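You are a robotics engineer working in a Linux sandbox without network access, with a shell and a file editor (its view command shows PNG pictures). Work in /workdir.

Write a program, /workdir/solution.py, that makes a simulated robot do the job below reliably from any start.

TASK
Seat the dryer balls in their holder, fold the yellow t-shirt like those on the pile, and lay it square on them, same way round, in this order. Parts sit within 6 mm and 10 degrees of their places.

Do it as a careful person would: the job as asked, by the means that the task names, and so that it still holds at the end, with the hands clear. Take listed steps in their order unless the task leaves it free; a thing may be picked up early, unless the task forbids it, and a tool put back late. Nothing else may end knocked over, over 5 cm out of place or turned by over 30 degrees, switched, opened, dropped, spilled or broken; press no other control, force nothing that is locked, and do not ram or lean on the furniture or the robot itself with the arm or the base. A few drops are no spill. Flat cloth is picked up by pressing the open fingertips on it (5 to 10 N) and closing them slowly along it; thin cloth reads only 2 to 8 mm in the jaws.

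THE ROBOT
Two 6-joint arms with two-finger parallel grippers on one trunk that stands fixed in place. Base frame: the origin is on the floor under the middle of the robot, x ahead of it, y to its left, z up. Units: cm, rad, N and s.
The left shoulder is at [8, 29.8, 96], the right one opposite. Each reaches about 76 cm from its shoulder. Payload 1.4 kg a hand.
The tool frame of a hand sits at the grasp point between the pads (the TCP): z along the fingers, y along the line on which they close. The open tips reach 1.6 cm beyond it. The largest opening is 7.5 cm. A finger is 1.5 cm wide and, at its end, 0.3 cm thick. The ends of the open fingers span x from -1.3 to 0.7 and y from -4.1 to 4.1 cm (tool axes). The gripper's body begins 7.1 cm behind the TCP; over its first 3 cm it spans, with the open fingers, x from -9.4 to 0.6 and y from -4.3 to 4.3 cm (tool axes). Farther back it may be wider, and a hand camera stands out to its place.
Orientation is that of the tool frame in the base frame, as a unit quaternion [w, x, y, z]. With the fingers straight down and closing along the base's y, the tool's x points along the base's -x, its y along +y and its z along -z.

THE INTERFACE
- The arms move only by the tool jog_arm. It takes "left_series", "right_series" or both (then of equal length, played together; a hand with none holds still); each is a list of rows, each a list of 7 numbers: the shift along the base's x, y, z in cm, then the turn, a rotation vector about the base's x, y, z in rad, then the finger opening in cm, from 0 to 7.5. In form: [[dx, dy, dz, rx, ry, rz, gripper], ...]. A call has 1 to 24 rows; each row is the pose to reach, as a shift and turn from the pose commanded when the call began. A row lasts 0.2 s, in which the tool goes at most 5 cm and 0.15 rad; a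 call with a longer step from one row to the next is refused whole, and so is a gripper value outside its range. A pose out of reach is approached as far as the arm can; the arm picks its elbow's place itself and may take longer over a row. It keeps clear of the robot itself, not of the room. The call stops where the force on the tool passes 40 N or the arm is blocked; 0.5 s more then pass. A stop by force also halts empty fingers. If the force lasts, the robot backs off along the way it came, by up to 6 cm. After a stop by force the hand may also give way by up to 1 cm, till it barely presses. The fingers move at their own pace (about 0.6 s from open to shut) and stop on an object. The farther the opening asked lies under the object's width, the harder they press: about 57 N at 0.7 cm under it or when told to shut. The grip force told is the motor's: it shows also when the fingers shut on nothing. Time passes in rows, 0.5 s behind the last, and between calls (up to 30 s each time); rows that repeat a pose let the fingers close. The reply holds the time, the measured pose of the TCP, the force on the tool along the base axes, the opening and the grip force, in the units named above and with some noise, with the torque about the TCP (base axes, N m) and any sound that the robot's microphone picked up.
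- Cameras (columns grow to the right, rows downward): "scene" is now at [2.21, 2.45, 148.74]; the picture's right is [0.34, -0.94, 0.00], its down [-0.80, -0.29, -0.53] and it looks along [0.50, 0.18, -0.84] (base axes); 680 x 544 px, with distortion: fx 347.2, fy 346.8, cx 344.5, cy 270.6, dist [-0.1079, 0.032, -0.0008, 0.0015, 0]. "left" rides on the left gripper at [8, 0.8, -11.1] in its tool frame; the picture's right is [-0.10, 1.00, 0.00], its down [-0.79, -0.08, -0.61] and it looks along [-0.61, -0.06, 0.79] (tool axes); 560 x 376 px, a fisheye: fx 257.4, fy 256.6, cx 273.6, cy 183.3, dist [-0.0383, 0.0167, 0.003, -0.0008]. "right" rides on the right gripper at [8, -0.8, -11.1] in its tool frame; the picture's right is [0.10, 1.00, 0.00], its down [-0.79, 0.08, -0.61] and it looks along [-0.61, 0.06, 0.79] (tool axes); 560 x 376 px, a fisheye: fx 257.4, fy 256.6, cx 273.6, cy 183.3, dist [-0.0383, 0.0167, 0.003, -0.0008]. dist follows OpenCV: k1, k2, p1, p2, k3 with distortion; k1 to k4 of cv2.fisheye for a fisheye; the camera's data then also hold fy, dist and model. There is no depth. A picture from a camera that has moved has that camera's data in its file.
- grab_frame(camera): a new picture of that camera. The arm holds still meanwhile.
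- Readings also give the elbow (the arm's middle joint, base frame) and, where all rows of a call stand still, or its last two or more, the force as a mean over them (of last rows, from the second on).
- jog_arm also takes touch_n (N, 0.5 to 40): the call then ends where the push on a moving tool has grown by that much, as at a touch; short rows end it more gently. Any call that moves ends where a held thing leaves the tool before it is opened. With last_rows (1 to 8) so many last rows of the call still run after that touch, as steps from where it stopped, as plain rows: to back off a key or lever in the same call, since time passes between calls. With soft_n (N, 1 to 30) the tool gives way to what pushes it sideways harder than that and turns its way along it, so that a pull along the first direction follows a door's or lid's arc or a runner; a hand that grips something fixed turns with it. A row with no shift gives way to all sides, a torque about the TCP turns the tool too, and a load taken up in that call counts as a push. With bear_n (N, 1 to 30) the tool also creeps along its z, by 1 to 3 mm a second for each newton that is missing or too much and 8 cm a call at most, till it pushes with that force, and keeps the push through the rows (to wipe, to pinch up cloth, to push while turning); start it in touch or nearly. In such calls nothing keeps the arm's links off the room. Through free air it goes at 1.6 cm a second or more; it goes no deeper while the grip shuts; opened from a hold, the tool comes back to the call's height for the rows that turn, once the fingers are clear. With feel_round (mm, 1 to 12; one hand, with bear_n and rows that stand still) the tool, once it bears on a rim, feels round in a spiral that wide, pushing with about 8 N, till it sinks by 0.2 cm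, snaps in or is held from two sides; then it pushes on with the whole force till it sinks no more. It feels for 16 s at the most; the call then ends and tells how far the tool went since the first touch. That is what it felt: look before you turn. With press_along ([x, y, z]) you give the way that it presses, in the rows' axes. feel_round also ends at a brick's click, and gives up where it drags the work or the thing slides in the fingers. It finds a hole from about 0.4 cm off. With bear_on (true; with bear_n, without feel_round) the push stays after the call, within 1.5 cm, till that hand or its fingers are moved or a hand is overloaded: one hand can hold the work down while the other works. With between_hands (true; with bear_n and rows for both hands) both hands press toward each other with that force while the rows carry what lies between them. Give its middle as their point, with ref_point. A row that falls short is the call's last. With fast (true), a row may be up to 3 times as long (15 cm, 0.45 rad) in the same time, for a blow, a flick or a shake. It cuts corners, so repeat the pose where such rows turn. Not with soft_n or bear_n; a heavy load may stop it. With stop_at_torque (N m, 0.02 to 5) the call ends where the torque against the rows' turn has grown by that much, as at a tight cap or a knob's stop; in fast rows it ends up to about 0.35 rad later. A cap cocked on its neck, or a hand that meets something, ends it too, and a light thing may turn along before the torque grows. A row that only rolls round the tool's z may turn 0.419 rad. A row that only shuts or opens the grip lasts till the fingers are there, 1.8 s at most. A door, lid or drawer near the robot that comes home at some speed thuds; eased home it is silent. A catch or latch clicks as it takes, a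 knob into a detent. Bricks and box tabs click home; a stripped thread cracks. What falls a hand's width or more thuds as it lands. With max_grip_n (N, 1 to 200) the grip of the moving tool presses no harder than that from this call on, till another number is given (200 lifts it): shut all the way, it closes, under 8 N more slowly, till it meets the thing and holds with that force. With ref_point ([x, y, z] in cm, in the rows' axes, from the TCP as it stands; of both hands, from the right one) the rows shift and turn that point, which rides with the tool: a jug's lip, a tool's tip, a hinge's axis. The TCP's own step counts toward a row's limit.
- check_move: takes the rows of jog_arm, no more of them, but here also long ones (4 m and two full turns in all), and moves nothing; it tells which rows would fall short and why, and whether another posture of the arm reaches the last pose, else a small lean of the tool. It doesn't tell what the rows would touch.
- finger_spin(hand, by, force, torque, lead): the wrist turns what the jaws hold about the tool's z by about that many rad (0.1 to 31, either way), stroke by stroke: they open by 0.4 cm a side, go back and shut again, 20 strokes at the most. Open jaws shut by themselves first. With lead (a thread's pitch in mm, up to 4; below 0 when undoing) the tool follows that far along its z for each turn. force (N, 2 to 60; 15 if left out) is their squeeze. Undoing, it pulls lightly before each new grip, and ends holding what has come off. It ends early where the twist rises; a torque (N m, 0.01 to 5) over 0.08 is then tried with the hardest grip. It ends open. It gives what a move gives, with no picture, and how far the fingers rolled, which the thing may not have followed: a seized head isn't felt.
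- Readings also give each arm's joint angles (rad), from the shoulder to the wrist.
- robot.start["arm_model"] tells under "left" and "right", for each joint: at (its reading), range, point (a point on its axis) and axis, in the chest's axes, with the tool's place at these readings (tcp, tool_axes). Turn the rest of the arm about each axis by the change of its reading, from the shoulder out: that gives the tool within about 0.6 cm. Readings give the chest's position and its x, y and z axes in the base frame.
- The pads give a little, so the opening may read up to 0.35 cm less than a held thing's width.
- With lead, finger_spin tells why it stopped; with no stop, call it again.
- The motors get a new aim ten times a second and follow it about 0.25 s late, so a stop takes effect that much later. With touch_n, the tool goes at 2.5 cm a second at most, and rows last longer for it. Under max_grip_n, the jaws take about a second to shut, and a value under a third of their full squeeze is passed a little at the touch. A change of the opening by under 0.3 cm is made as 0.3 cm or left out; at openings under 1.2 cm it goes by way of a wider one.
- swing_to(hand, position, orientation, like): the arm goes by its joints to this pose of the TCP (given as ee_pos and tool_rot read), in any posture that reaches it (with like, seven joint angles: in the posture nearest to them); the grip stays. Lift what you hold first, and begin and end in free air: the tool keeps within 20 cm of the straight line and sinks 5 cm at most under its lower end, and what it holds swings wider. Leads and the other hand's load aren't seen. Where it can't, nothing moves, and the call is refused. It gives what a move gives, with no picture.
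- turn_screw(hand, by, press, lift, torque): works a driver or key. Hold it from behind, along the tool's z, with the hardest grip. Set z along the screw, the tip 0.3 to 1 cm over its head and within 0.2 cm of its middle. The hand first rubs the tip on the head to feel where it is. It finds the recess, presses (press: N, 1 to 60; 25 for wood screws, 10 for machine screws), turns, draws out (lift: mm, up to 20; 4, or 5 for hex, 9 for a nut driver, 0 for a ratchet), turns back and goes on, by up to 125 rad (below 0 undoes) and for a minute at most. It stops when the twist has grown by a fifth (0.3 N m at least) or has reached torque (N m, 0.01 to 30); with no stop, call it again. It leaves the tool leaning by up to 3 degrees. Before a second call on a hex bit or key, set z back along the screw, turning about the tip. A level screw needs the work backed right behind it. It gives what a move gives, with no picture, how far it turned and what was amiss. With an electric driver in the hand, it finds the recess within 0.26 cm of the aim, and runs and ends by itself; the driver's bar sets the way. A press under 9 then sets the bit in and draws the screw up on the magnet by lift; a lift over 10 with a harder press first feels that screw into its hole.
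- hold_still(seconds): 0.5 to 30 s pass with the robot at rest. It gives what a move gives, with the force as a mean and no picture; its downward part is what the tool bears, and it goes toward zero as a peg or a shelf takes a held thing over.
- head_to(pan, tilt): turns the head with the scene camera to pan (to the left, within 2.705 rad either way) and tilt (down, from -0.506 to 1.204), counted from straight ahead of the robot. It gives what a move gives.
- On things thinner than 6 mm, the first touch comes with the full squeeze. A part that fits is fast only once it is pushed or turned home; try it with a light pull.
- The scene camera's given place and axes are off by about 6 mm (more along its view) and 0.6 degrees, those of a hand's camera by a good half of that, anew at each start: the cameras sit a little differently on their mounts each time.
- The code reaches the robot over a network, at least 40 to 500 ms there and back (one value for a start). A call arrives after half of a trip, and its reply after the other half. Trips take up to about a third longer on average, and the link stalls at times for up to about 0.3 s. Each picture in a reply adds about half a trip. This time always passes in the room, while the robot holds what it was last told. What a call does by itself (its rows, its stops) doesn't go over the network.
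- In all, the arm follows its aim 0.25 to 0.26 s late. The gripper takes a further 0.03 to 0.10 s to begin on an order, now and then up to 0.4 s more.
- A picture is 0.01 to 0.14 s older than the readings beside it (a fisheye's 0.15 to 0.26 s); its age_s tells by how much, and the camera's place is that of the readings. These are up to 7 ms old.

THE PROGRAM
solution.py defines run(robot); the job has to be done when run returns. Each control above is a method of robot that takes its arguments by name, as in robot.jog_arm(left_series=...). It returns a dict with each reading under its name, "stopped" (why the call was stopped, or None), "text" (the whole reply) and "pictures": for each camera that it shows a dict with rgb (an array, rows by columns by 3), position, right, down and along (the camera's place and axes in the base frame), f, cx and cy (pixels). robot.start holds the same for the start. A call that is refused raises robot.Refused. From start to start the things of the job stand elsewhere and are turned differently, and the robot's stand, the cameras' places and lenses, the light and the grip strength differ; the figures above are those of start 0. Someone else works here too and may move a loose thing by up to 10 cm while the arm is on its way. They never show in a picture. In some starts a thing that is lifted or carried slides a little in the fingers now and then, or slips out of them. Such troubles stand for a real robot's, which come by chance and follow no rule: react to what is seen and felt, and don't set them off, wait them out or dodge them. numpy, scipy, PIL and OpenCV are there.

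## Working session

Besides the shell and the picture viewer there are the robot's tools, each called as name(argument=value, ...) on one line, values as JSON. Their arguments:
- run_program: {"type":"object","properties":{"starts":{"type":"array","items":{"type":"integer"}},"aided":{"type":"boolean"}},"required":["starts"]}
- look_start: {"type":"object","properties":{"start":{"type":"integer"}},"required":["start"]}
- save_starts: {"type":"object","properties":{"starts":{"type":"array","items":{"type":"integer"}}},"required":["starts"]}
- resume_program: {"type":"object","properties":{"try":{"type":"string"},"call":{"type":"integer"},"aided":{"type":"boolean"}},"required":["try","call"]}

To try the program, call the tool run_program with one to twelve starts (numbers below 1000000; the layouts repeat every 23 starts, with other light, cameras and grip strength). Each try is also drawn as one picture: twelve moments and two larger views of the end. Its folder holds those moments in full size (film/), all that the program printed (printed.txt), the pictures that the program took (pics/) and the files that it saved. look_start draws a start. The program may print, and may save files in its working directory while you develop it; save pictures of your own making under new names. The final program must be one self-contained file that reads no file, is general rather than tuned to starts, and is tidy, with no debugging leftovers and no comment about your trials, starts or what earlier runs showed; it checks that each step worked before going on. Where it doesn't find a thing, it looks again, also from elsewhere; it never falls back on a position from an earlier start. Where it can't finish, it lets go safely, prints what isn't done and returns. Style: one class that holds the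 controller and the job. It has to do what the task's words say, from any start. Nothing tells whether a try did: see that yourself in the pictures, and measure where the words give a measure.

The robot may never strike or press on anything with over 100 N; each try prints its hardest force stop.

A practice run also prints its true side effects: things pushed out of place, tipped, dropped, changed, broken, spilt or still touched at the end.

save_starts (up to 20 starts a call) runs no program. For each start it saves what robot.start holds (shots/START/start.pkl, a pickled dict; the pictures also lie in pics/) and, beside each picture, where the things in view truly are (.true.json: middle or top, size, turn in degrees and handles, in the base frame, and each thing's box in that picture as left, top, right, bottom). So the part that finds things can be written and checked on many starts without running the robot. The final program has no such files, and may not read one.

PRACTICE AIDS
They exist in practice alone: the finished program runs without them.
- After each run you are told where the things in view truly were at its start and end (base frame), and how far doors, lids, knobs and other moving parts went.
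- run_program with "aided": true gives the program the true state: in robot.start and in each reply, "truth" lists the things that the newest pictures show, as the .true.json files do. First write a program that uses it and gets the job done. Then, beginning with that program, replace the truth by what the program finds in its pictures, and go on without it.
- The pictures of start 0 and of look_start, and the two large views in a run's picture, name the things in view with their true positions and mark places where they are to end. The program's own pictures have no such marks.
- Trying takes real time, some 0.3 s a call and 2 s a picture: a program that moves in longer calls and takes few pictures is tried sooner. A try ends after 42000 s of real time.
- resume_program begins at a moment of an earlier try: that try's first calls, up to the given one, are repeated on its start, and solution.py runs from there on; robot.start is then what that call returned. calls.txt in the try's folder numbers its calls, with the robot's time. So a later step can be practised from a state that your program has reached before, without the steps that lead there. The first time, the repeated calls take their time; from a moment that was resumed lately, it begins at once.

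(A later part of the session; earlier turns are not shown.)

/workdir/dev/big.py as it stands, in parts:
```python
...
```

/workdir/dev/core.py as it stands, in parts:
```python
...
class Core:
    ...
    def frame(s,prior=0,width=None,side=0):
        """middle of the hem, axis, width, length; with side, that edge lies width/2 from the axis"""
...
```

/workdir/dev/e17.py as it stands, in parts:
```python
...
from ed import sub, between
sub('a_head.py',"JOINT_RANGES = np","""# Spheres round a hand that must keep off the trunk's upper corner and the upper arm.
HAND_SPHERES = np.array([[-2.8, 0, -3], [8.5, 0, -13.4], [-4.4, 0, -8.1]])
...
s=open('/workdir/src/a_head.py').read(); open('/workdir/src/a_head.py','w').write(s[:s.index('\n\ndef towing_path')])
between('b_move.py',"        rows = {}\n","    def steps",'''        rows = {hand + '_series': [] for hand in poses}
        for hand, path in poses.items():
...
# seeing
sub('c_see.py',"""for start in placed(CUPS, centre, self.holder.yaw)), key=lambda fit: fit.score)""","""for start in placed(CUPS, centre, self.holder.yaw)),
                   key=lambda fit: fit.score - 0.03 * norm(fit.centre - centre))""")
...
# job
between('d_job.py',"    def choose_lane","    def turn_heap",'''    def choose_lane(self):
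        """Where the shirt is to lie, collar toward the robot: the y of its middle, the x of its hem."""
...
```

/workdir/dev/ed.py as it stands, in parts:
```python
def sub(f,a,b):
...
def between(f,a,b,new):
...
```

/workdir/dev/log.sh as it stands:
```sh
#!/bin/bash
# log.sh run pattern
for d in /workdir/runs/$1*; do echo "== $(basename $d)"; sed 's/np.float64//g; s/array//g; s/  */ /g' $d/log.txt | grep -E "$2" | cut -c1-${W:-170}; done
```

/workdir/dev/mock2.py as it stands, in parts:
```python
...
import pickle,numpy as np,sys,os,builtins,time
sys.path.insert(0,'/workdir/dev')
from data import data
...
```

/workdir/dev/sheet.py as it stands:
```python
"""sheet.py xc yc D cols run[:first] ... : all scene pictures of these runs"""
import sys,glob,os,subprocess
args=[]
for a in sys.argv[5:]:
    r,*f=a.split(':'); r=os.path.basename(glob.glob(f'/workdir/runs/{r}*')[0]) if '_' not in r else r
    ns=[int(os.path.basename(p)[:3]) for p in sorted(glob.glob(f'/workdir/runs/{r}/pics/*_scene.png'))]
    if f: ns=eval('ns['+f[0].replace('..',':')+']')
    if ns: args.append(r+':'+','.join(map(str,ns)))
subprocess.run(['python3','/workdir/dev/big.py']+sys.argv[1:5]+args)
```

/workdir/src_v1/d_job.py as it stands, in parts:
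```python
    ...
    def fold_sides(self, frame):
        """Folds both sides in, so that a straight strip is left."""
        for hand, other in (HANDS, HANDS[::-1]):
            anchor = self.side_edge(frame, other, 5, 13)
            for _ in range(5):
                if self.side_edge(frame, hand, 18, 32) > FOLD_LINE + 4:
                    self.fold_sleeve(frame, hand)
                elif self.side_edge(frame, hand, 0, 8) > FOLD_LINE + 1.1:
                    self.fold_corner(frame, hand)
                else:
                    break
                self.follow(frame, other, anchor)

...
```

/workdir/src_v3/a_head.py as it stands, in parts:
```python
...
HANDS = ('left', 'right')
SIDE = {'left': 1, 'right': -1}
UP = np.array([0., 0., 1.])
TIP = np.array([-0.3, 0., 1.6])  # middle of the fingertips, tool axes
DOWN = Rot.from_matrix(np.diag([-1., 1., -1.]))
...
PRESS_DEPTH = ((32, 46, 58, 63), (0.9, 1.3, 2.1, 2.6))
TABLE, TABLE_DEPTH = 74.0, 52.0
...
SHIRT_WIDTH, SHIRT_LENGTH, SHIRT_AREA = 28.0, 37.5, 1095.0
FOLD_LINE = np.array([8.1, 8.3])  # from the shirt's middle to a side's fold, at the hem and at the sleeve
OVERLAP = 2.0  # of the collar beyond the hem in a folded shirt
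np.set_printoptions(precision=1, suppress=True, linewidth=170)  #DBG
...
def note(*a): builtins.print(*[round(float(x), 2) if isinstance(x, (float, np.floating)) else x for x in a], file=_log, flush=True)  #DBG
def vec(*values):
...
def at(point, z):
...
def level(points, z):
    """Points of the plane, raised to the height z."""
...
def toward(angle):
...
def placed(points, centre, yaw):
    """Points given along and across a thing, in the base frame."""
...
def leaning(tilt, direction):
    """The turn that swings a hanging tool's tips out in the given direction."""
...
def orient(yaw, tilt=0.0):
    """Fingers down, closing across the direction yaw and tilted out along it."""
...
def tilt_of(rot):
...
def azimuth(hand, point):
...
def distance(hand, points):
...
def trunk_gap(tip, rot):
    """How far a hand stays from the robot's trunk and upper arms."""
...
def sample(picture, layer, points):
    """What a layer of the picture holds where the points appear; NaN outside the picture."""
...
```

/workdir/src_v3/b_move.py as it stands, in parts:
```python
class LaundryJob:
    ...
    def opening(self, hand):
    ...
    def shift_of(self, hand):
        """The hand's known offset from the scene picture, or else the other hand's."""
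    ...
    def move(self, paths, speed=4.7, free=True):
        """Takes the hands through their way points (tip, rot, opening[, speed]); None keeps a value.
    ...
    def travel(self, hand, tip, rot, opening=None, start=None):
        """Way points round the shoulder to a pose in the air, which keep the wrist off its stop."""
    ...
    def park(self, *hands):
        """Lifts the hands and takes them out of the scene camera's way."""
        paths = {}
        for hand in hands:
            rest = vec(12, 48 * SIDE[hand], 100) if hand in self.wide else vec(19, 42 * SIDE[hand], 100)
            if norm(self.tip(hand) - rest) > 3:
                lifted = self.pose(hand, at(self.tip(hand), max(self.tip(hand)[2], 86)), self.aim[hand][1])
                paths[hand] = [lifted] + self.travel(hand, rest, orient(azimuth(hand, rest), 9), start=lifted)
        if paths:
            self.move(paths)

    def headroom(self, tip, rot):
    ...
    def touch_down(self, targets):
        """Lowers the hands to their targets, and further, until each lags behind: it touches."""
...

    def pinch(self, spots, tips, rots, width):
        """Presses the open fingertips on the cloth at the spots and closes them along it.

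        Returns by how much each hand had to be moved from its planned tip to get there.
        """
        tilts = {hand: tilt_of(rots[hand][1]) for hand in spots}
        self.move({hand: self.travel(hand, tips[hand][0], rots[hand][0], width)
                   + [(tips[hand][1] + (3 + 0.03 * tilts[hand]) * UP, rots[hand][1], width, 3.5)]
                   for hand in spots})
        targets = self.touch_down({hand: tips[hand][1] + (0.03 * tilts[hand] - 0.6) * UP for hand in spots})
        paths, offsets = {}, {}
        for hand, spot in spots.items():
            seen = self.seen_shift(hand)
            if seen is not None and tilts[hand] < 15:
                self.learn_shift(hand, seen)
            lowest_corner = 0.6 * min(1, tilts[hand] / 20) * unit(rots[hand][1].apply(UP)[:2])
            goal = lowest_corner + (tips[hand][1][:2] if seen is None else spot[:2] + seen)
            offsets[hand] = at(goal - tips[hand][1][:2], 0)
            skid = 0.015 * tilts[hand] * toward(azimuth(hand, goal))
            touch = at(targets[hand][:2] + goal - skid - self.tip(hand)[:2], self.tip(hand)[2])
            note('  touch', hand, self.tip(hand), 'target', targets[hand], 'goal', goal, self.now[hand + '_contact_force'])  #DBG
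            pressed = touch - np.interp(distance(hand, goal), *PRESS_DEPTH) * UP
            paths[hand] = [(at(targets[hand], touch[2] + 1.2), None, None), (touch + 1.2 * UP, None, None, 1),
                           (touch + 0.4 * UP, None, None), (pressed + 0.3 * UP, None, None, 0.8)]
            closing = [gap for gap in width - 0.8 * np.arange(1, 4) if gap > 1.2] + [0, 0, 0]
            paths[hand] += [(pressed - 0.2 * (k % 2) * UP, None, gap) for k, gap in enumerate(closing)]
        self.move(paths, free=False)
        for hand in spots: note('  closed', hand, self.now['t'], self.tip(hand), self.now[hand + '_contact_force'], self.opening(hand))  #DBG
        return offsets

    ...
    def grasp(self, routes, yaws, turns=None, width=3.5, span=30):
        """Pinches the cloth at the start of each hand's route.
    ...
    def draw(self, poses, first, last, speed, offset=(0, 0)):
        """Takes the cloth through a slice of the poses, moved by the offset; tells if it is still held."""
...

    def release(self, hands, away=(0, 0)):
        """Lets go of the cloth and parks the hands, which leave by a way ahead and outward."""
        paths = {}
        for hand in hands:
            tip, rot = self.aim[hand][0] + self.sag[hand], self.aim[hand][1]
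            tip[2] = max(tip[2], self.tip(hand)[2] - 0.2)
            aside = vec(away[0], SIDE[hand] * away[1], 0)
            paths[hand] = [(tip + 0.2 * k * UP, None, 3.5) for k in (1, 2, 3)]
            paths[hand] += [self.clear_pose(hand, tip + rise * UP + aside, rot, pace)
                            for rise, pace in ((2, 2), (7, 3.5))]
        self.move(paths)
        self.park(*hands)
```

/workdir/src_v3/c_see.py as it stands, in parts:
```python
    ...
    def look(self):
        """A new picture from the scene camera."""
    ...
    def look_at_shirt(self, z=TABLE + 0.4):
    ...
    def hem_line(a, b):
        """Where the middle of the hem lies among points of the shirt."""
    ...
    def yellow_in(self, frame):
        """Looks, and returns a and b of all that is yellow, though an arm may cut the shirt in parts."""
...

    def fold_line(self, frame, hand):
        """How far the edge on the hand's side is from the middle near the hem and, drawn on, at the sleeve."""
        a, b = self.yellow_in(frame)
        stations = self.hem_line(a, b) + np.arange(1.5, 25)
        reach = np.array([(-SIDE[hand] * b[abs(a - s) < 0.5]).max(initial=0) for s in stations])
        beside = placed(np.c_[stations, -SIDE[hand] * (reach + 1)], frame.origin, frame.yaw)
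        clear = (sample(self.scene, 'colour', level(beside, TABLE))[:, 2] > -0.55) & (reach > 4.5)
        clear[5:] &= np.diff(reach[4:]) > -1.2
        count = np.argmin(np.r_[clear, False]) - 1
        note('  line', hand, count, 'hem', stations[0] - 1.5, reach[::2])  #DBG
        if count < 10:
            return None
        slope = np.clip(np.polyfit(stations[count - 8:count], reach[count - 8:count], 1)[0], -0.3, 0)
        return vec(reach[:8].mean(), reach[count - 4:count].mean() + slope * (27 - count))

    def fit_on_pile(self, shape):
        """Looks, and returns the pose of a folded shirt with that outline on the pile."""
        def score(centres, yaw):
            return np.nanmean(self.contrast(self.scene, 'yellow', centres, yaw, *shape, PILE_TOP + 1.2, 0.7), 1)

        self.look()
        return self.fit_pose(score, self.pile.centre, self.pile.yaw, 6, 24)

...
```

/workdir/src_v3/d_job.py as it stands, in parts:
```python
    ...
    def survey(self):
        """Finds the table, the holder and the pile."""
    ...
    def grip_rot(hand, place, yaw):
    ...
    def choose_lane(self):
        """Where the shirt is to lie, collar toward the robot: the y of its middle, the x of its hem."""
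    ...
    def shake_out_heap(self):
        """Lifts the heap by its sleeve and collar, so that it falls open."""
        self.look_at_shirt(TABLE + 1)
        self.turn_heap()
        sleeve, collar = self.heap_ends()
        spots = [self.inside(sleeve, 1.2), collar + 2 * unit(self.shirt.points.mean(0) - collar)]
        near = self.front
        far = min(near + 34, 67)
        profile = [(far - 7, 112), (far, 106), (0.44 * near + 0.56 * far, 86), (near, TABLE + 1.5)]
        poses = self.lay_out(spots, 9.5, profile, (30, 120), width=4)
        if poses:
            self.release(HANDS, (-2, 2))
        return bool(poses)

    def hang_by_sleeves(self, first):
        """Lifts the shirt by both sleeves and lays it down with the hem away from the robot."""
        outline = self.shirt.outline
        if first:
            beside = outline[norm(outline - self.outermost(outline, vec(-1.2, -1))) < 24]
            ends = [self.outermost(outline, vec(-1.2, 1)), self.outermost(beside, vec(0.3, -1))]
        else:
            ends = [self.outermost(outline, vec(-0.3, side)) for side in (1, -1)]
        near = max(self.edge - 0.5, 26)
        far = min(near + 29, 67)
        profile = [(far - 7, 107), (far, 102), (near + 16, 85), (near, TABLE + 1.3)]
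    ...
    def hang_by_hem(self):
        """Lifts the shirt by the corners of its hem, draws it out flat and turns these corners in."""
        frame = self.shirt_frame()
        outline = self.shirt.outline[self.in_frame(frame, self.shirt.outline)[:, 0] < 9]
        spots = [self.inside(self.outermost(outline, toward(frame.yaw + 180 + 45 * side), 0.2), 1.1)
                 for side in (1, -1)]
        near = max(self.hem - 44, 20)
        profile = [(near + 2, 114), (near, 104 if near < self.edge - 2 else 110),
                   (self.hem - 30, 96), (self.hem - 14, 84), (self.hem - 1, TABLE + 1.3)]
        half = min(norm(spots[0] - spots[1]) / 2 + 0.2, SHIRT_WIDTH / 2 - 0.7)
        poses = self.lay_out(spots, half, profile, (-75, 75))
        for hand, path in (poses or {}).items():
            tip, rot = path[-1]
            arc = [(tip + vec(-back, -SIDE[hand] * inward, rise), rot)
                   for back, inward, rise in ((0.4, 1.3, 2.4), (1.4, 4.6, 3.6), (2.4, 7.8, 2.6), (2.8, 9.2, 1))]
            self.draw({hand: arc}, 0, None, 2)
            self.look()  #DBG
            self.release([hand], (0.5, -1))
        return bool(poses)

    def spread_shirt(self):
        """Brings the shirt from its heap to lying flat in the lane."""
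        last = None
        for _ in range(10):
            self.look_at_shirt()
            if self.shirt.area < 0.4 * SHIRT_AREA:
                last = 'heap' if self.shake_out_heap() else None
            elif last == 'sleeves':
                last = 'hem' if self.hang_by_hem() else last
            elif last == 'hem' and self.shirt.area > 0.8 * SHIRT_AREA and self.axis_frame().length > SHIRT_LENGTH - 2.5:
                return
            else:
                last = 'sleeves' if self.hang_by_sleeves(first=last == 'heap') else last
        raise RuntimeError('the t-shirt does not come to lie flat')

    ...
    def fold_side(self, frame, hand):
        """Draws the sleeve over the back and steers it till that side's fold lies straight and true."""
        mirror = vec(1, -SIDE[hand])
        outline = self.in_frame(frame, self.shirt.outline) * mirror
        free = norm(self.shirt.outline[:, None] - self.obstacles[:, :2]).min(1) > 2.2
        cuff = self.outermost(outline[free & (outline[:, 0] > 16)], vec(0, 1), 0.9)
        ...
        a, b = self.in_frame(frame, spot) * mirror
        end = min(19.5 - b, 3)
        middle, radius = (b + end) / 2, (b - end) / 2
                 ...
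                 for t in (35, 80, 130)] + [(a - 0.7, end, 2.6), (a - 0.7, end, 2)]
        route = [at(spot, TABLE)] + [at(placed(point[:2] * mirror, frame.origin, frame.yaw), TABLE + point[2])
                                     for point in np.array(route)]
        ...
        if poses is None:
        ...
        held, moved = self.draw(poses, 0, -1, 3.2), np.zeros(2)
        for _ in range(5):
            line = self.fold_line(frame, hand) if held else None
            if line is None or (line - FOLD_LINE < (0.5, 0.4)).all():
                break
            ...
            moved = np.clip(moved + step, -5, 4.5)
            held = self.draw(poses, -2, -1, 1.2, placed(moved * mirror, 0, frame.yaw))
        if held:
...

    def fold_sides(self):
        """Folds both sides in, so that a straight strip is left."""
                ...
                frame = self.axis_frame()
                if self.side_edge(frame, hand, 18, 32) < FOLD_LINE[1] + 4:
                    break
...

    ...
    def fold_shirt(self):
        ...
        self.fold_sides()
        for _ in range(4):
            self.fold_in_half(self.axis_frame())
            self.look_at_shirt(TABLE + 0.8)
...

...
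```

resume_program(try="runs/015_start85", call=55)

```text
start 85: the program ran to its end; ended at 172 s after 25 calls; force stops 0; side effects: none; picture: runs/034_start85/film.png
truly, at the start (base frame, cm): ball holder middle [49.9, 32.3, 75.0], turned 148.0 degrees; dryer ball middle [36.7, 14.5, 76.3], turned 28.0 degrees; dryer ball middle [55.5, 12.7, 76.3], turned 153.0 degrees; dryer ball middle [40.9, -21.6, 76.3], turned 107.0 degrees; yellow t-shirt middle [42.9, -7.6, 76.4], its own corners (two of the hem, then the upper outer ends) [[41.5, -5.2, 74.2], [37.8, -0.2, 74.3], [40.0, 0.4, 74.4], [47.9, -12.8, 74.1]], the middle of its top edge [45.1, 4.2, 74.2], 26% lying open
truly, at the end (base frame, cm): ball holder middle [49.9, 32.3, 75.0], turned 148.0 degrees; dryer ball middle [53.2, 37.7, 76.9], turned 112.0 degrees; dryer ball middle [49.7, 32.0, 77.1], turned -132.0 degrees; dryer ball middle [46.3, 26.8, 76.9], turned -125.0 degrees; yellow t-shirt middle [48.8, -4.1, 74.8], its own corners (two of the hem, then the upper outer ends) [[62.5, 10.4, 74.2], [65.6, -17.0, 75.1], [45.3, -20.9, 75.4], [43.4, 14.2, 74.1]], the middle of its top edge [31.1, -4.7, 74.3], 75% lying open; folded red t-shirt middle [47.6, -49.7, 77.0], turned -115.0 degrees; folded teal t-shirt middle [47.5, -50.7, 75.0], turned -118.0 degrees
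Done.
```

resume_program(try="runs/015_start85", call=55)

```text
start 85: the program ran to its end; ended at 172 s after 25 calls; force stops 0; side effects: none; picture: runs/035_start85/film.png
truly, at the start (base frame, cm): ball holder middle [49.9, 32.3, 75.0], turned 148.0 degrees; dryer ball middle [36.7, 14.5, 76.3], turned 28.0 degrees; dryer ball middle [55.5, 12.7, 76.3], turned 153.0 degrees; dryer ball middle [40.9, -21.6, 76.3], turned 107.0 degrees; yellow t-shirt middle [42.9, -7.6, 76.4], its own corners (two of the hem, then the upper outer ends) [[41.5, -5.2, 74.2], [37.8, -0.2, 74.3], [40.0, 0.4, 74.4], [47.9, -12.8, 74.1]], the middle of its top edge [45.1, 4.2, 74.2], 26% lying open
truly, at the end (base frame, cm): ball holder middle [49.9, 32.3, 75.0], turned 148.0 degrees; dryer ball middle [53.2, 37.7, 76.9], turned 112.0 degrees; dryer ball middle [49.7, 32.0, 77.1], turned -132.0 degrees; dryer ball middle [46.3, 26.8, 76.9], turned -125.0 degrees; yellow t-shirt middle [49.1, -3.8, 74.7], its own corners (two of the hem, then the upper outer ends) [[65.7, 5.1, 75.9], [68.5, -16.8, 74.9], [45.4, -16.8, 75.9], [42.0, 15.6, 74.1]], the middle of its top edge [31.4, -4.7, 74.2], 74% lying open; folded red t-shirt middle [47.6, -49.7, 77.0], turned -115.0 degrees; folded teal t-shirt middle [47.5, -50.7, 75.0], turned -118.0 degrees
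Done.
```

```bash
cd /workdir; W=220 dev/log.sh '03[45]' 'WALL|FLAP|axis|closed|drawn|stance'; S=300 python3 dev/sheet.py 47 -2 52 5 034_start85:1.. 035_start85:1..
```

```text
== 034_start85
WALL 14:41:19 34
 axis [66.1 -3.3] 183.49 L 37.16 [(2, 13.7, 13.7), (8, 14.1, 13.7), (14, 14.4, 13.6), (20, 14.6, 14.1), (26, 20.8, 20.3), (31, 16.6, 17.5)]
FLAP left 12 13.04 4.5
 stance [(3, 20, 25)] gap 99 cost 24.0
 closed left 145.5 [54.3 8.3 74.6] [-0.2, 0.0, 5.3] 0.32
 drawn True 147.8 [(([54.3, 0.4, 76. ]), 0.32, [-0.9, 0.0, 1.5])]
 axis [66.2 -4. ] 180.31 L 35.99 [(2, 11.4, 13.0), (8, 11.6, 13.4), (14, 8.6, 13.6), (20, 17.3, 18.3), (26, 15.5, 21.7), (31, 11.7, 17.5)]
FLAP right 17 12.64 4.0
 stance [(0, 0, 9)] gap 99 cost 0.0
 closed right 162.8 [ 51.2 -16.2 74.2] [-1.5, -0.4, 3.4] 0.26
 drawn True 165.2 [(([50.7, -7.9, 75.6]), 0.26, [4.0, 2.3, 0.3])]
 axis [66. -3.8] 181.37 L 35.74 [(2, 11.9, 12.7), (8, 10.2, 11.0), (14, 9.2, 9.5), (20, 18.3, 15.9), (26, 15.4, 14.6), (31, 11.5, 12.1)]
WALL 14:45:33 34
== 035_start85
WALL 14:46:58 35
 axis [66.1 -3.4] 183.38 L 37.17 [(2, 13.8, 13.7), (8, 14.1, 13.6), (14, 14.4, 13.6), (20, 14.6, 14.1), (26, 20.8, 20.3), (31, 17.0, 17.5)]
FLAP left 8 12.8 4.5
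 stance [(3, 28, 33)] gap 99 cost 33.6
 closed left 145.9 [60. 8. 74.8] [-1.8, 0.9, 4.7] 0.24
 drawn True 148.3 [(([59.8, 0.3, 76. ]), 0.24, [-1.9, 1.9, 1.0])]
 axis [66.8 -6.4] 176.09 L 36.62 [(2, 10.9, 11.0), (8, 9.3, 11.6), (14, 11.6, 12.3), (20, 17.2, 18.1), (26, 20.5, 21.3), (31, 14.6, 15.7)]
FLAP right 20 16.79 3.5
 stance [(-4, 0, 3)] gap 99 cost 0.0
 closed right 162.9 [ 47.6 -21.4 74. ] [-2.1, -0.4, 3.9] 0.28
 drawn True 165.8 [(([48.2, -8.6, 75.3]), 0.28, [1.6, 1.3, 0.4])]
 axis [66.8 -6.5] 176.95 L 36.31 [(2, 10.6, 11.1), (8, 9.5, 10.6), (14, 11.9, 10.3), (20, 18.0, 11.0), (26, 20.8, 10.3), (31, 14.7, 9.6)]
WALL 14:53:25 35
```

View /tmp/a.png

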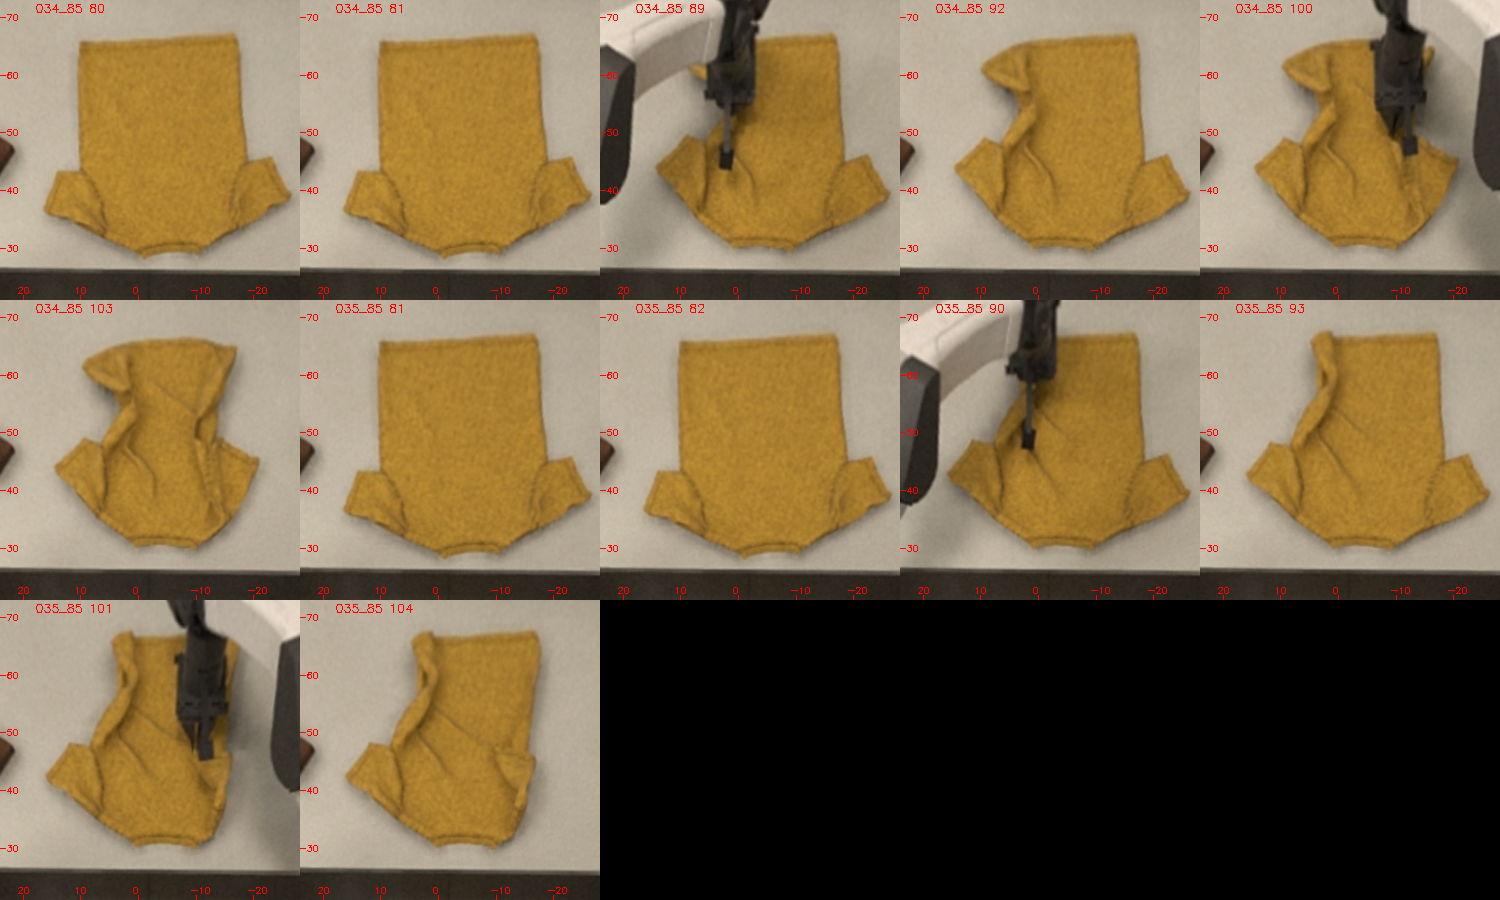

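```bash
cd /workdir; sed -n 50,56p runs/015_start85/calls.txt | cut -c1-200; cat > /tmp/e.py <<'E'
import sys; sys.path.insert(0,'/workdir/dev')
from ed import sub, between
between('d_job.py','        for hand, path in (poses or {}).items():','    def spread_shirt','''        if poses:
            self.turn_corners_in({hand: path[-1] for hand, path in poses.items()})
        return bool(poses)

    def turn_corners_in(self, poses):
        """Turns the held corners of the hem over, which starts the folds of the sides."""
        for hand, (tip, rot) in poses.items():
            arc = [(tip + vec(-back, -SIDE[hand] * inward, rise), rot)
                   for back, inward, rise in ((0.2, 0.8, 2), (0.6, 3.5, 3), (1, 6.2, 2.2), (1.2, 7.4, 0.7))]
            self.draw({hand: arc}, 0, None, 2)
            self.look()  #DBG
            self.release([hand], (0.5, -1))

''')
between('c_see.py','    def fold_line','    def fit_on_pile','''    def fold_line(self, frame, hand):
        """How far the edge on the hand's side is from the middle, halfway along the shirt."""
        a, b = self.yellow_in(frame)
        stations = self.hem_line(a, b) + np.arange(1.5, 25)
        reach = np.array([(-SIDE[hand] * b[abs(a - s) < 0.5]).max(initial=0) for s in stations])
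        beside = placed(np.c_[stations, -SIDE[hand] * (reach + 1)], frame.origin, frame.yaw)
        clear = (sample(self.scene, 'colour', level(beside, TABLE))[:, 2] > -0.55) & (reach > 4.5)
        clear[5:] &= np.diff(reach[4:]) > -1.2
        count = np.argmin(np.r_[clear, False]) - 1
        note('  line', hand, count, 'hem', stations[0] - 1.5, reach[::2])  #DBG
        return reach[7:min(count, 18)].mean() if count > 9 else None

''')
between('d_job.py','        end = min(19.5 - b, 3)','        route = [at(spot','''        end = min(18.5 - b, 2.5)
        middle, radius = (b + end) / 2, (b - end) / 2
        route = [(a + t / 130, middle + radius * toward(t)[0], 0.8 + 0.9 * radius * toward(t)[1])
                 for t in (35, 80, 130)] + [(a + 1.2, end, 2.6), (a + 1.2, end, 2)]
''')
between('d_job.py','            if line is None or (line','            held = self.draw(poses, -2','''            if line is None or line < FOLD_LINE + 0.4:
                break
            moved += min(line - FOLD_LINE, 1.4) * vec(1, -0.5)
''')
sub('d_job.py','FOLD_LINE[1] + 4','FOLD_LINE + 4')
sub('d_job.py','''        for _ in range(5):
            line''','''        for _ in range(4):
            line''')
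sub('a_head.py',"FOLD_LINE = np.array([8.1, 8.3])  # from the shirt's middle to a side's fold, at the hem and at the sleeve","FOLD_LINE = 8.2  # from the shirt's middle to a side's fold")
E
python3 /tmp/e.py; cat > dev/t4.py <<'E'
def trial(job, steps):
    job.shift = {'left': vec(0.6, -0.3), 'right': vec(1.4, 0.7)}
    for h in HANDS: job.aim[h] = (*job.aim[h][:2], 0)
    note('START', [(job.tip(h), job.opening(h)) for h in HANDS])
    job.look()
    job.turn_corners_in({h: (at(job.tip(h), TABLE + 1.3), job.rot(h)) for h in HANDS})
    job.survey(); job.choose_lane(); job.look_at_shirt()
    job.fold_sides()
    return []
E
python3 build.py dev/t4.py; grep -n "carried\|drawn\|LAY\|closed" runs/015_start85/{log,printed}.txt 2>/dev/null | tail -5 | cut -c1-200
```

```text
50 117.3 s grab_frame
51 117.6 s grab_frame
52 120.1 s jog_arm
53 125.5 s jog_arm
54 128.5 s jog_arm
55 132.7 s jog_arm
56 132.9 s grab_frame
runs/015_start85/log.txt:44:  closed right 165.5 [ 41.2 -24.6  74.1] want [ 41.1 -24.9] [-1.2, 0.3, 4.6] 0.28
runs/015_start85/log.txt:49:  closed right 180.3 [ 67.7 -11.1  76. ] want [ 66.1 -11.7] [-0.3, -0.5, 4.8] 0.28
runs/015_start85/log.txt:58:  closed left 194.6 [33.4 -0.7 74.8] want [32.1  0.6] [0.0, 0.9, 4.6] 0.2
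runs/015_start85/log.txt:59:  closed right 194.6 [35.  -9.8 75.2] want [ 34.3 -11. ] [-3.8, -2.5, 14.2] 0.22
runs/015_start85/log.txt:65:  closed right 211.4 [ 61.4 -11.4  75.7] want [ 59.8 -12.2] [-1.1, 0.4, 4.9] 0.72
```

resume_program(try="runs/015_start85", call=53)

```text
start 85: the program ran to its end; ended at 191 s after 50 calls; force stops 0; side effects: none; picture: runs/036_start85/film.png
truly, at the start (base frame, cm): ball holder middle [49.9, 32.3, 75.0], turned 148.0 degrees; dryer ball middle [36.7, 14.5, 76.3], turned 28.0 degrees; dryer ball middle [55.5, 12.7, 76.3], turned 153.0 degrees; dryer ball middle [40.9, -21.6, 76.3], turned 107.0 degrees; yellow t-shirt middle [42.9, -7.6, 76.4], its own corners (two of the hem, then the upper outer ends) [[41.5, -5.2, 74.2], [37.8, -0.2, 74.3], [40.0, 0.4, 74.4], [47.9, -12.8, 74.1]], the middle of its top edge [45.1, 4.2, 74.2], 26% lying open
truly, at the end (base frame, cm): ball holder middle [49.9, 32.3, 75.0], turned 148.0 degrees; dryer ball middle [53.2, 37.7, 76.9], turned 112.0 degrees; dryer ball middle [49.7, 32.0, 77.1], turned -132.0 degrees; dryer ball middle [46.3, 26.8, 76.9], turned -125.0 degrees; yellow t-shirt middle [39.5, -3.6, 74.6], its own corners (two of the hem, then the upper outer ends) [[50.3, 0.7, 74.9], [54.4, -7.8, 76.3], [34.2, -5.5, 74.7], [33.9, -0.4, 75.8]], the middle of its top edge [25.0, -2.3, 69.6], 55% lying open; folded red t-shirt middle [47.6, -49.7, 77.0], turned -115.0 degrees; folded teal t-shirt middle [47.5, -50.7, 75.0], turned -118.0 degrees
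Done.
```

```bash
cd /workdir; W=220 dev/log.sh '036' 'START|SLEEVE|axis|closed|drawn|stance|line|moved'; S=300 python3 dev/sheet.py 47 -2 52 5 036_start85
```

```text
== 036_start85
START [(([54.2, 8.9, 83. ]), 0.26), (([ 55.4, -14.7, 83.1]), 0.26)]
 drawn True 129.3 [(([53. , 1.8, 76.1]), 0.26, [2.0, -1.6, 0.5])]
 drawn True 137.9 [(([54.4, -7.6, 76.1]), 0.26, [0.5, 0.2, 0.2])]
 axis [58.7 -5.6] 175.78 L 36.0 [(2, 7.2, 6.9), (8, 12.9, 10.5), (14, 13.5, 12.2), (20, 13.3, 15.6), (26, 18.4, 18.7), (31, 13.8, 14.5)]
SLEEVE left 26.61 17.45
 stance [(-4, 0, 42)] gap 99 cost 0.0
 closed left 154.8 [34.3 13.3 74.1] [0.6, -0.8, 6.6] 0.24
 drawn True 157.3 [(([35. , -2.2, 76.5]), 0.24, [-0.7, -0.9, -0.1])]
 line left 16 hem 0.04 [ 6.1 8.1 9.4 12.1 12. 11.6 11.1 10.7 9.4 0. 0. 0. ]
 drawn True 158.4 [(([35.1, -3. , 76.5]), 0.24, [-0.2, 1.1, -0.4])]
 line left 15 hem 0.04 [ 6.1 8.1 9.4 11.9 11.8 11.4 10.9 10.3 0. 0. 0. 0. ]
 drawn True 159.4 [(([34.4, -3.7, 76.5]), 0.24, [-0.4, 0.3, 0.1])]
 line left 16 hem 0.01 [ 6.1 7.7 9.4 10.9 10.8 10.6 10.1 9.7 9.2 0. 0. 0. ]
 drawn True 160.7 [(([33.6, -4. , 76.4]), 0.24, [-0.9, 0.2, 0.8])]
 line left 17 hem 0.04 [ 6.1 7.7 9.4 10.1 10. 9.6 9.5 9.3 8.8 0. 0. 0. ]
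 drawn True 161.7 [(([33.6, -4. , 76.5]), 0.24, [-0.9, -0.5, 0.8])]
 drawn True 162.6 [(([33.6, -4. , 76.5]), 0.24, [0.1, 0.9, -0.4])]
 moved [ 5.5 -2.7]
 axis [58.7 -5.5] 177.37 L 35.93 [(2, 7.4, 6.8), (8, 10.6, 10.1), (14, 10.1, 11.6), (20, 9.3, 14.8), (26, 8.6, 18.2), (31, 8.0, 14.1)]
 axis [58.7 -5.5] 177.37 L 35.93 [(2, 7.4, 6.8), (8, 10.6, 10.1), (14, 10.1, 11.6), (20, 9.3, 14.8), (26, 8.6, 18.2), (31, 8.0, 14.1)]
SLEEVE right 25.09 17.23
 stance [(-3, 0, 42)] gap 99 cost 0.0
 closed right 176.4 [ 34.1 -21.2 74.2] [0.7, 0.8, 6.5] 0.28
 drawn True 178.9 [(([34.9, -5.6, 76.6]), 0.28, [-1.2, -0.8, 0.3])]
 line right 14 hem 0.09 [ 6.1 7.4 8.5 9.4 10.2 11. 11.2 10.9 8.6 0. 0. 0. ]
 drawn True 180.0 [(([35.1, -4.8, 76.5]), 0.28, [0.1, 0.6, 0.1])]
 line right 14 hem 0.08 [ 6.1 7.4 8.5 9.4 10.2 10.7 10.9 9.9 7.2 0. 0. 0. ]
 drawn True 181.0 [(([34.9, -4.1, 76.6]), 0.28, [-0.4, -1.4, 0.6])]
 line right 13 hem 0.08 [ 6.1 7.4 8.3 9.2 10.1 10.6 10.6 9.1 6.2 0. 0. 0. ]
 drawn True 182.1 [(([34.8, -3.4, 76.5]), 0.28, [0.8, -0.9, -0.1])]
 line right 13 hem 0.24 [ 6.3 7.2 7.9 9. 9.9 10.2 10.3 8.1 0. 0. 0. 0. ]
 drawn True 183.5 [(([33.7, -2.6, 76.5]), 0.28, [0.9, 0.6, 0.6])]
 drawn True 184.3 [(([33.7, -2.4, 76.2]), 0.28, [0.0, -0.2, 2.0])]
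 moved [ 5.6 -2.8]
 axis [58.1 -5.5] 174.56 L 34.99 [(2, 7.3, 6.8), (8, 10.9, 9.8), (14, 10.3, 10.7), (20, 9.7, 10.2), (26, 9.0, 9.1), (31, 8.3, 8.9)]
```

View /tmp/a.png

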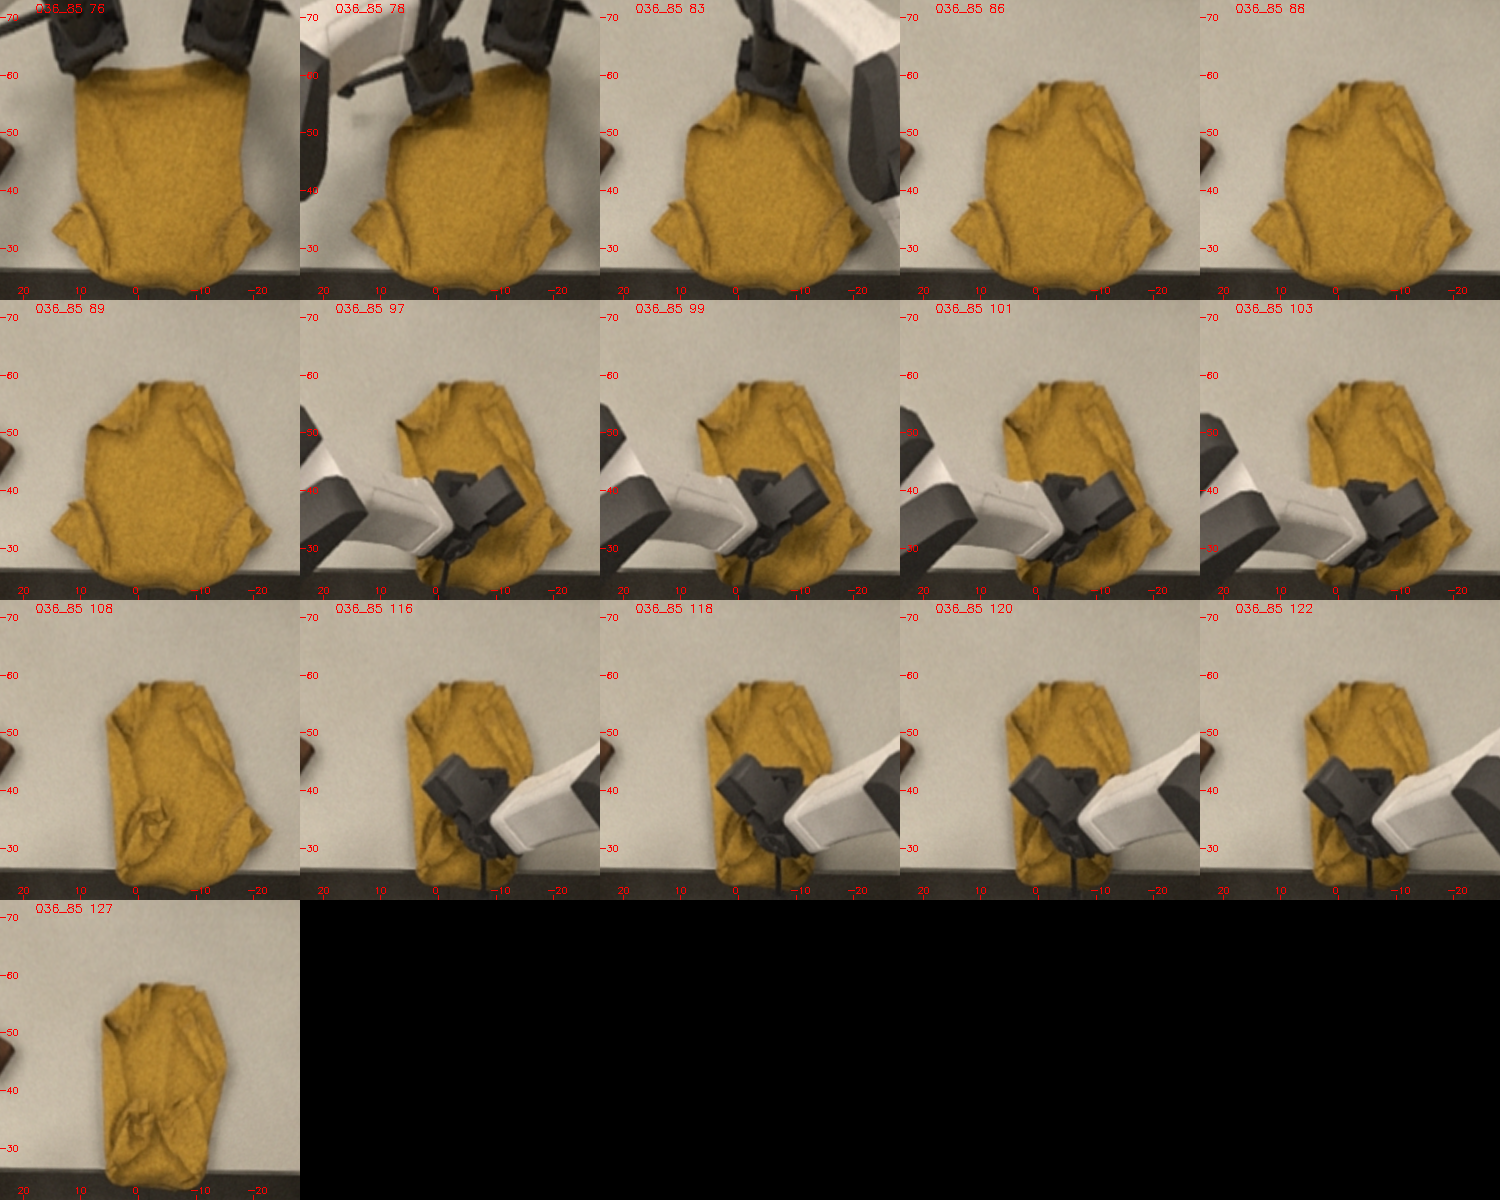

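```bash
cd /workdir; cat > /tmp/e.py <<'E'
import sys; sys.path.insert(0,'/workdir/dev')
from ed import sub, between
between('d_job.py','''        if poses:
            self.turn_corners_in''','    def spread_shirt','''        if poses:
            self.release(HANDS, (1, 2))
        return bool(poses)

''')
between('b_move.py','    def pinch(','    def pinch(self, spots','') if False else None
sub('b_move.py','    def pinch(self, spots','''    def press_on(self, hand, spot, opening):
        """Sets the open fingertips on the cloth and presses it on the table."""
        tip = at(spot + self.shift_of(hand), TABLE)
        rot = self.grip_rot(hand, tip, azimuth(hand, tip))
        self.move({hand: self.travel(hand, tip + 8 * UP, rot, opening) + [(tip + 4 * UP, rot, None, 3)]})
        self.touch_down({hand: tip + 0.5 * UP})
        pressed = at(tip, self.tip(hand)[2] - 0.8 * np.interp(distance(hand, tip), *PRESS_DEPTH))
        self.move({hand: [(pressed, None, None, 0.7)]}, free=False)
        note('  pressing', hand, self.tip(hand), tilt_of(rot), self.now[hand + '_contact_force'])  #DBG
        return pressed

    def pinch(self, spots''')
between('c_see.py','        return reach[7:min','    def fit_on_pile','''        return vec(reach[:6].mean(), reach[count - 4:count].mean()) if count > 7 else None

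''')
between('d_job.py','        end = min(18.5 - b, 2.5)','    def fold_sides','''        end = min(18 - b, 2.5)
        middle, radius = (b + end) / 2, (b - end) / 2
        route = [(a + pull, middle + radius * toward(t)[0], 0.8 + 0.9 * radius * toward(t)[1])
                 for t, pull in zip((35, 80, 130), PULL)] + [(a + PULL[3], end, 4), (a + PULL[3], end, 2)]
        route = [at(spot, TABLE)] + [at(placed(point[:2] * mirror, frame.origin, frame.yaw), TABLE + point[2])
                                     for point in np.array(route)]
        lean = next((t for t in (42, 35, 28, 21) if trunk_gap(route[-1] - (4, 0, 0), orient(0, t)) > 1.3), 14)
        turns = [leaning(share * lean, 0) for share in (0, 0.15, 0.5, 0.8, 1, 1)]
        note('SLEEVE', hand, a, b, 'lean', lean)  #DBG
        self.press_on(OTHER[hand], placed(vec(6, -3.5) * mirror, frame.origin, frame.yaw), 4.5)
        poses = self.grasp({hand: route}, {hand: frame.yaw - 180}, turns, span=15)
        if poses is None:
            return self.park(*HANDS)
        self.draw(poses, 0, 2, 3.2); self.look(); poses = {hand: poses[hand][2:]}  #DBG
        held, moved = self.draw(poses, 0, -1, 3.2), np.zeros(2)
        for _ in range(4):
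            line = self.fold_line(frame, hand) if held else None
            if line is None or line.max() < FOLD_LINE + 0.5:
                break
            at_hem, halfway = np.maximum(line - FOLD_LINE, 0)
            moved += np.clip((0.55 * at_hem, 0.3 * at_hem - 1.2 * halfway), (0, -1.5), (1.5, 0))
            held = self.draw(poses, -2, -1, 1.2, placed(moved * mirror, 0, frame.yaw))
        if held:
            self.draw(poses, -1, None, 1.2, placed(moved * mirror, 0, frame.yaw))
        note('  moved', moved)  #DBG
        self.let_up([hand], (0, -1.7))
        return self.park(*HANDS)

''')
between('b_move.py','    def release(self','        paths = {}','''    def release(self, hands, away=(0, 0)):
        self.let_up(hands, away)
        self.park(*hands)

    def let_up(self, hands, away):
        """Lets go of the cloth and lifts the hands, which leave by a way ahead and outward."""
''')
sub('b_move.py','''        self.move(paths)
        self.park(*hands)''','''        self.move(paths)''')
sub('a_head.py',"SIDE = {'left': 1, 'right': -1}\n","SIDE = {'left': 1, 'right': -1}\nOTHER = {'left': 'right', 'right': 'left'}\n")
sub('a_head.py',"OVERLAP = 2.0","PULL = (1, 2.5, 3, 3)\nOVERLAP = 2.0")
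E
python3 /tmp/e.py; cat > dev/t4.py <<'E'
def trial(job, steps):
    job.shift = {'left': vec(0.0, -0.3), 'right': vec(1.4, 0.7)}
    job.survey(); job.choose_lane(); job.look_at_shirt()
    job.fold_sides()
    return []
E
python3 build.py dev/t4.py; python3 -m pyflakes solution.py 2>&1 | head; cat dev/mockall.sh
```

```text
python3.13: No module named pyflakes
cd /workdir; python3 build.py; (python3 dev/mock2.py 0 1 2 3 4 5 6 7 8 9 10 11 > /tmp/m1 2>&1 &  python3 dev/mock2.py 12 13 14 15 16 17 18 19 20 21 22 > /tmp/m2 2>&1; wait); cat /tmp/m1 /tmp/m2 | sed 's/np.float64//g; s/array//g; s/  */ /g' | cut -c1-150 | grep -v -E '^Done|cpu' | tr '\n' ';' | sed 's/==/\n/g'
```

resume_program(try="runs/015_start85", call=55)

```text
start 85: the program ran to its end; ended at 173 s after 53 calls; force stops 0; side effects: none; picture: runs/037_start85/film.png
truly, at the start (base frame, cm): ball holder middle [49.9, 32.3, 75.0], turned 148.0 degrees; dryer ball middle [36.7, 14.5, 76.3], turned 28.0 degrees; dryer ball middle [55.5, 12.7, 76.3], turned 153.0 degrees; dryer ball middle [40.9, -21.6, 76.3], turned 107.0 degrees; yellow t-shirt middle [42.9, -7.6, 76.4], its own corners (two of the hem, then the upper outer ends) [[41.5, -5.2, 74.2], [37.8, -0.2, 74.3], [40.0, 0.4, 74.4], [47.9, -12.8, 74.1]], the middle of its top edge [45.1, 4.2, 74.2], 26% lying open
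truly, at the end (base frame, cm): ball holder middle [49.9, 32.3, 75.0], turned 148.0 degrees; dryer ball middle [53.2, 37.7, 76.9], turned 112.0 degrees; dryer ball middle [49.7, 32.0, 77.1], turned -132.0 degrees; dryer ball middle [46.3, 26.8, 76.9], turned -125.0 degrees; yellow t-shirt middle [47.9, -7.2, 74.6], its own corners (two of the hem, then the upper outer ends) [[61.4, 6.8, 74.5], [68.6, -16.6, 74.8], [39.9, -26.1, 75.4], [37.2, -9.7, 75.2]], the middle of its top edge [30.4, -5.6, 74.2], 72% lying open; folded red t-shirt middle [47.6, -49.7, 77.0], turned -115.0 degrees; folded teal t-shirt middle [47.5, -50.7, 75.0], turned -118.0 degrees
Done.
```

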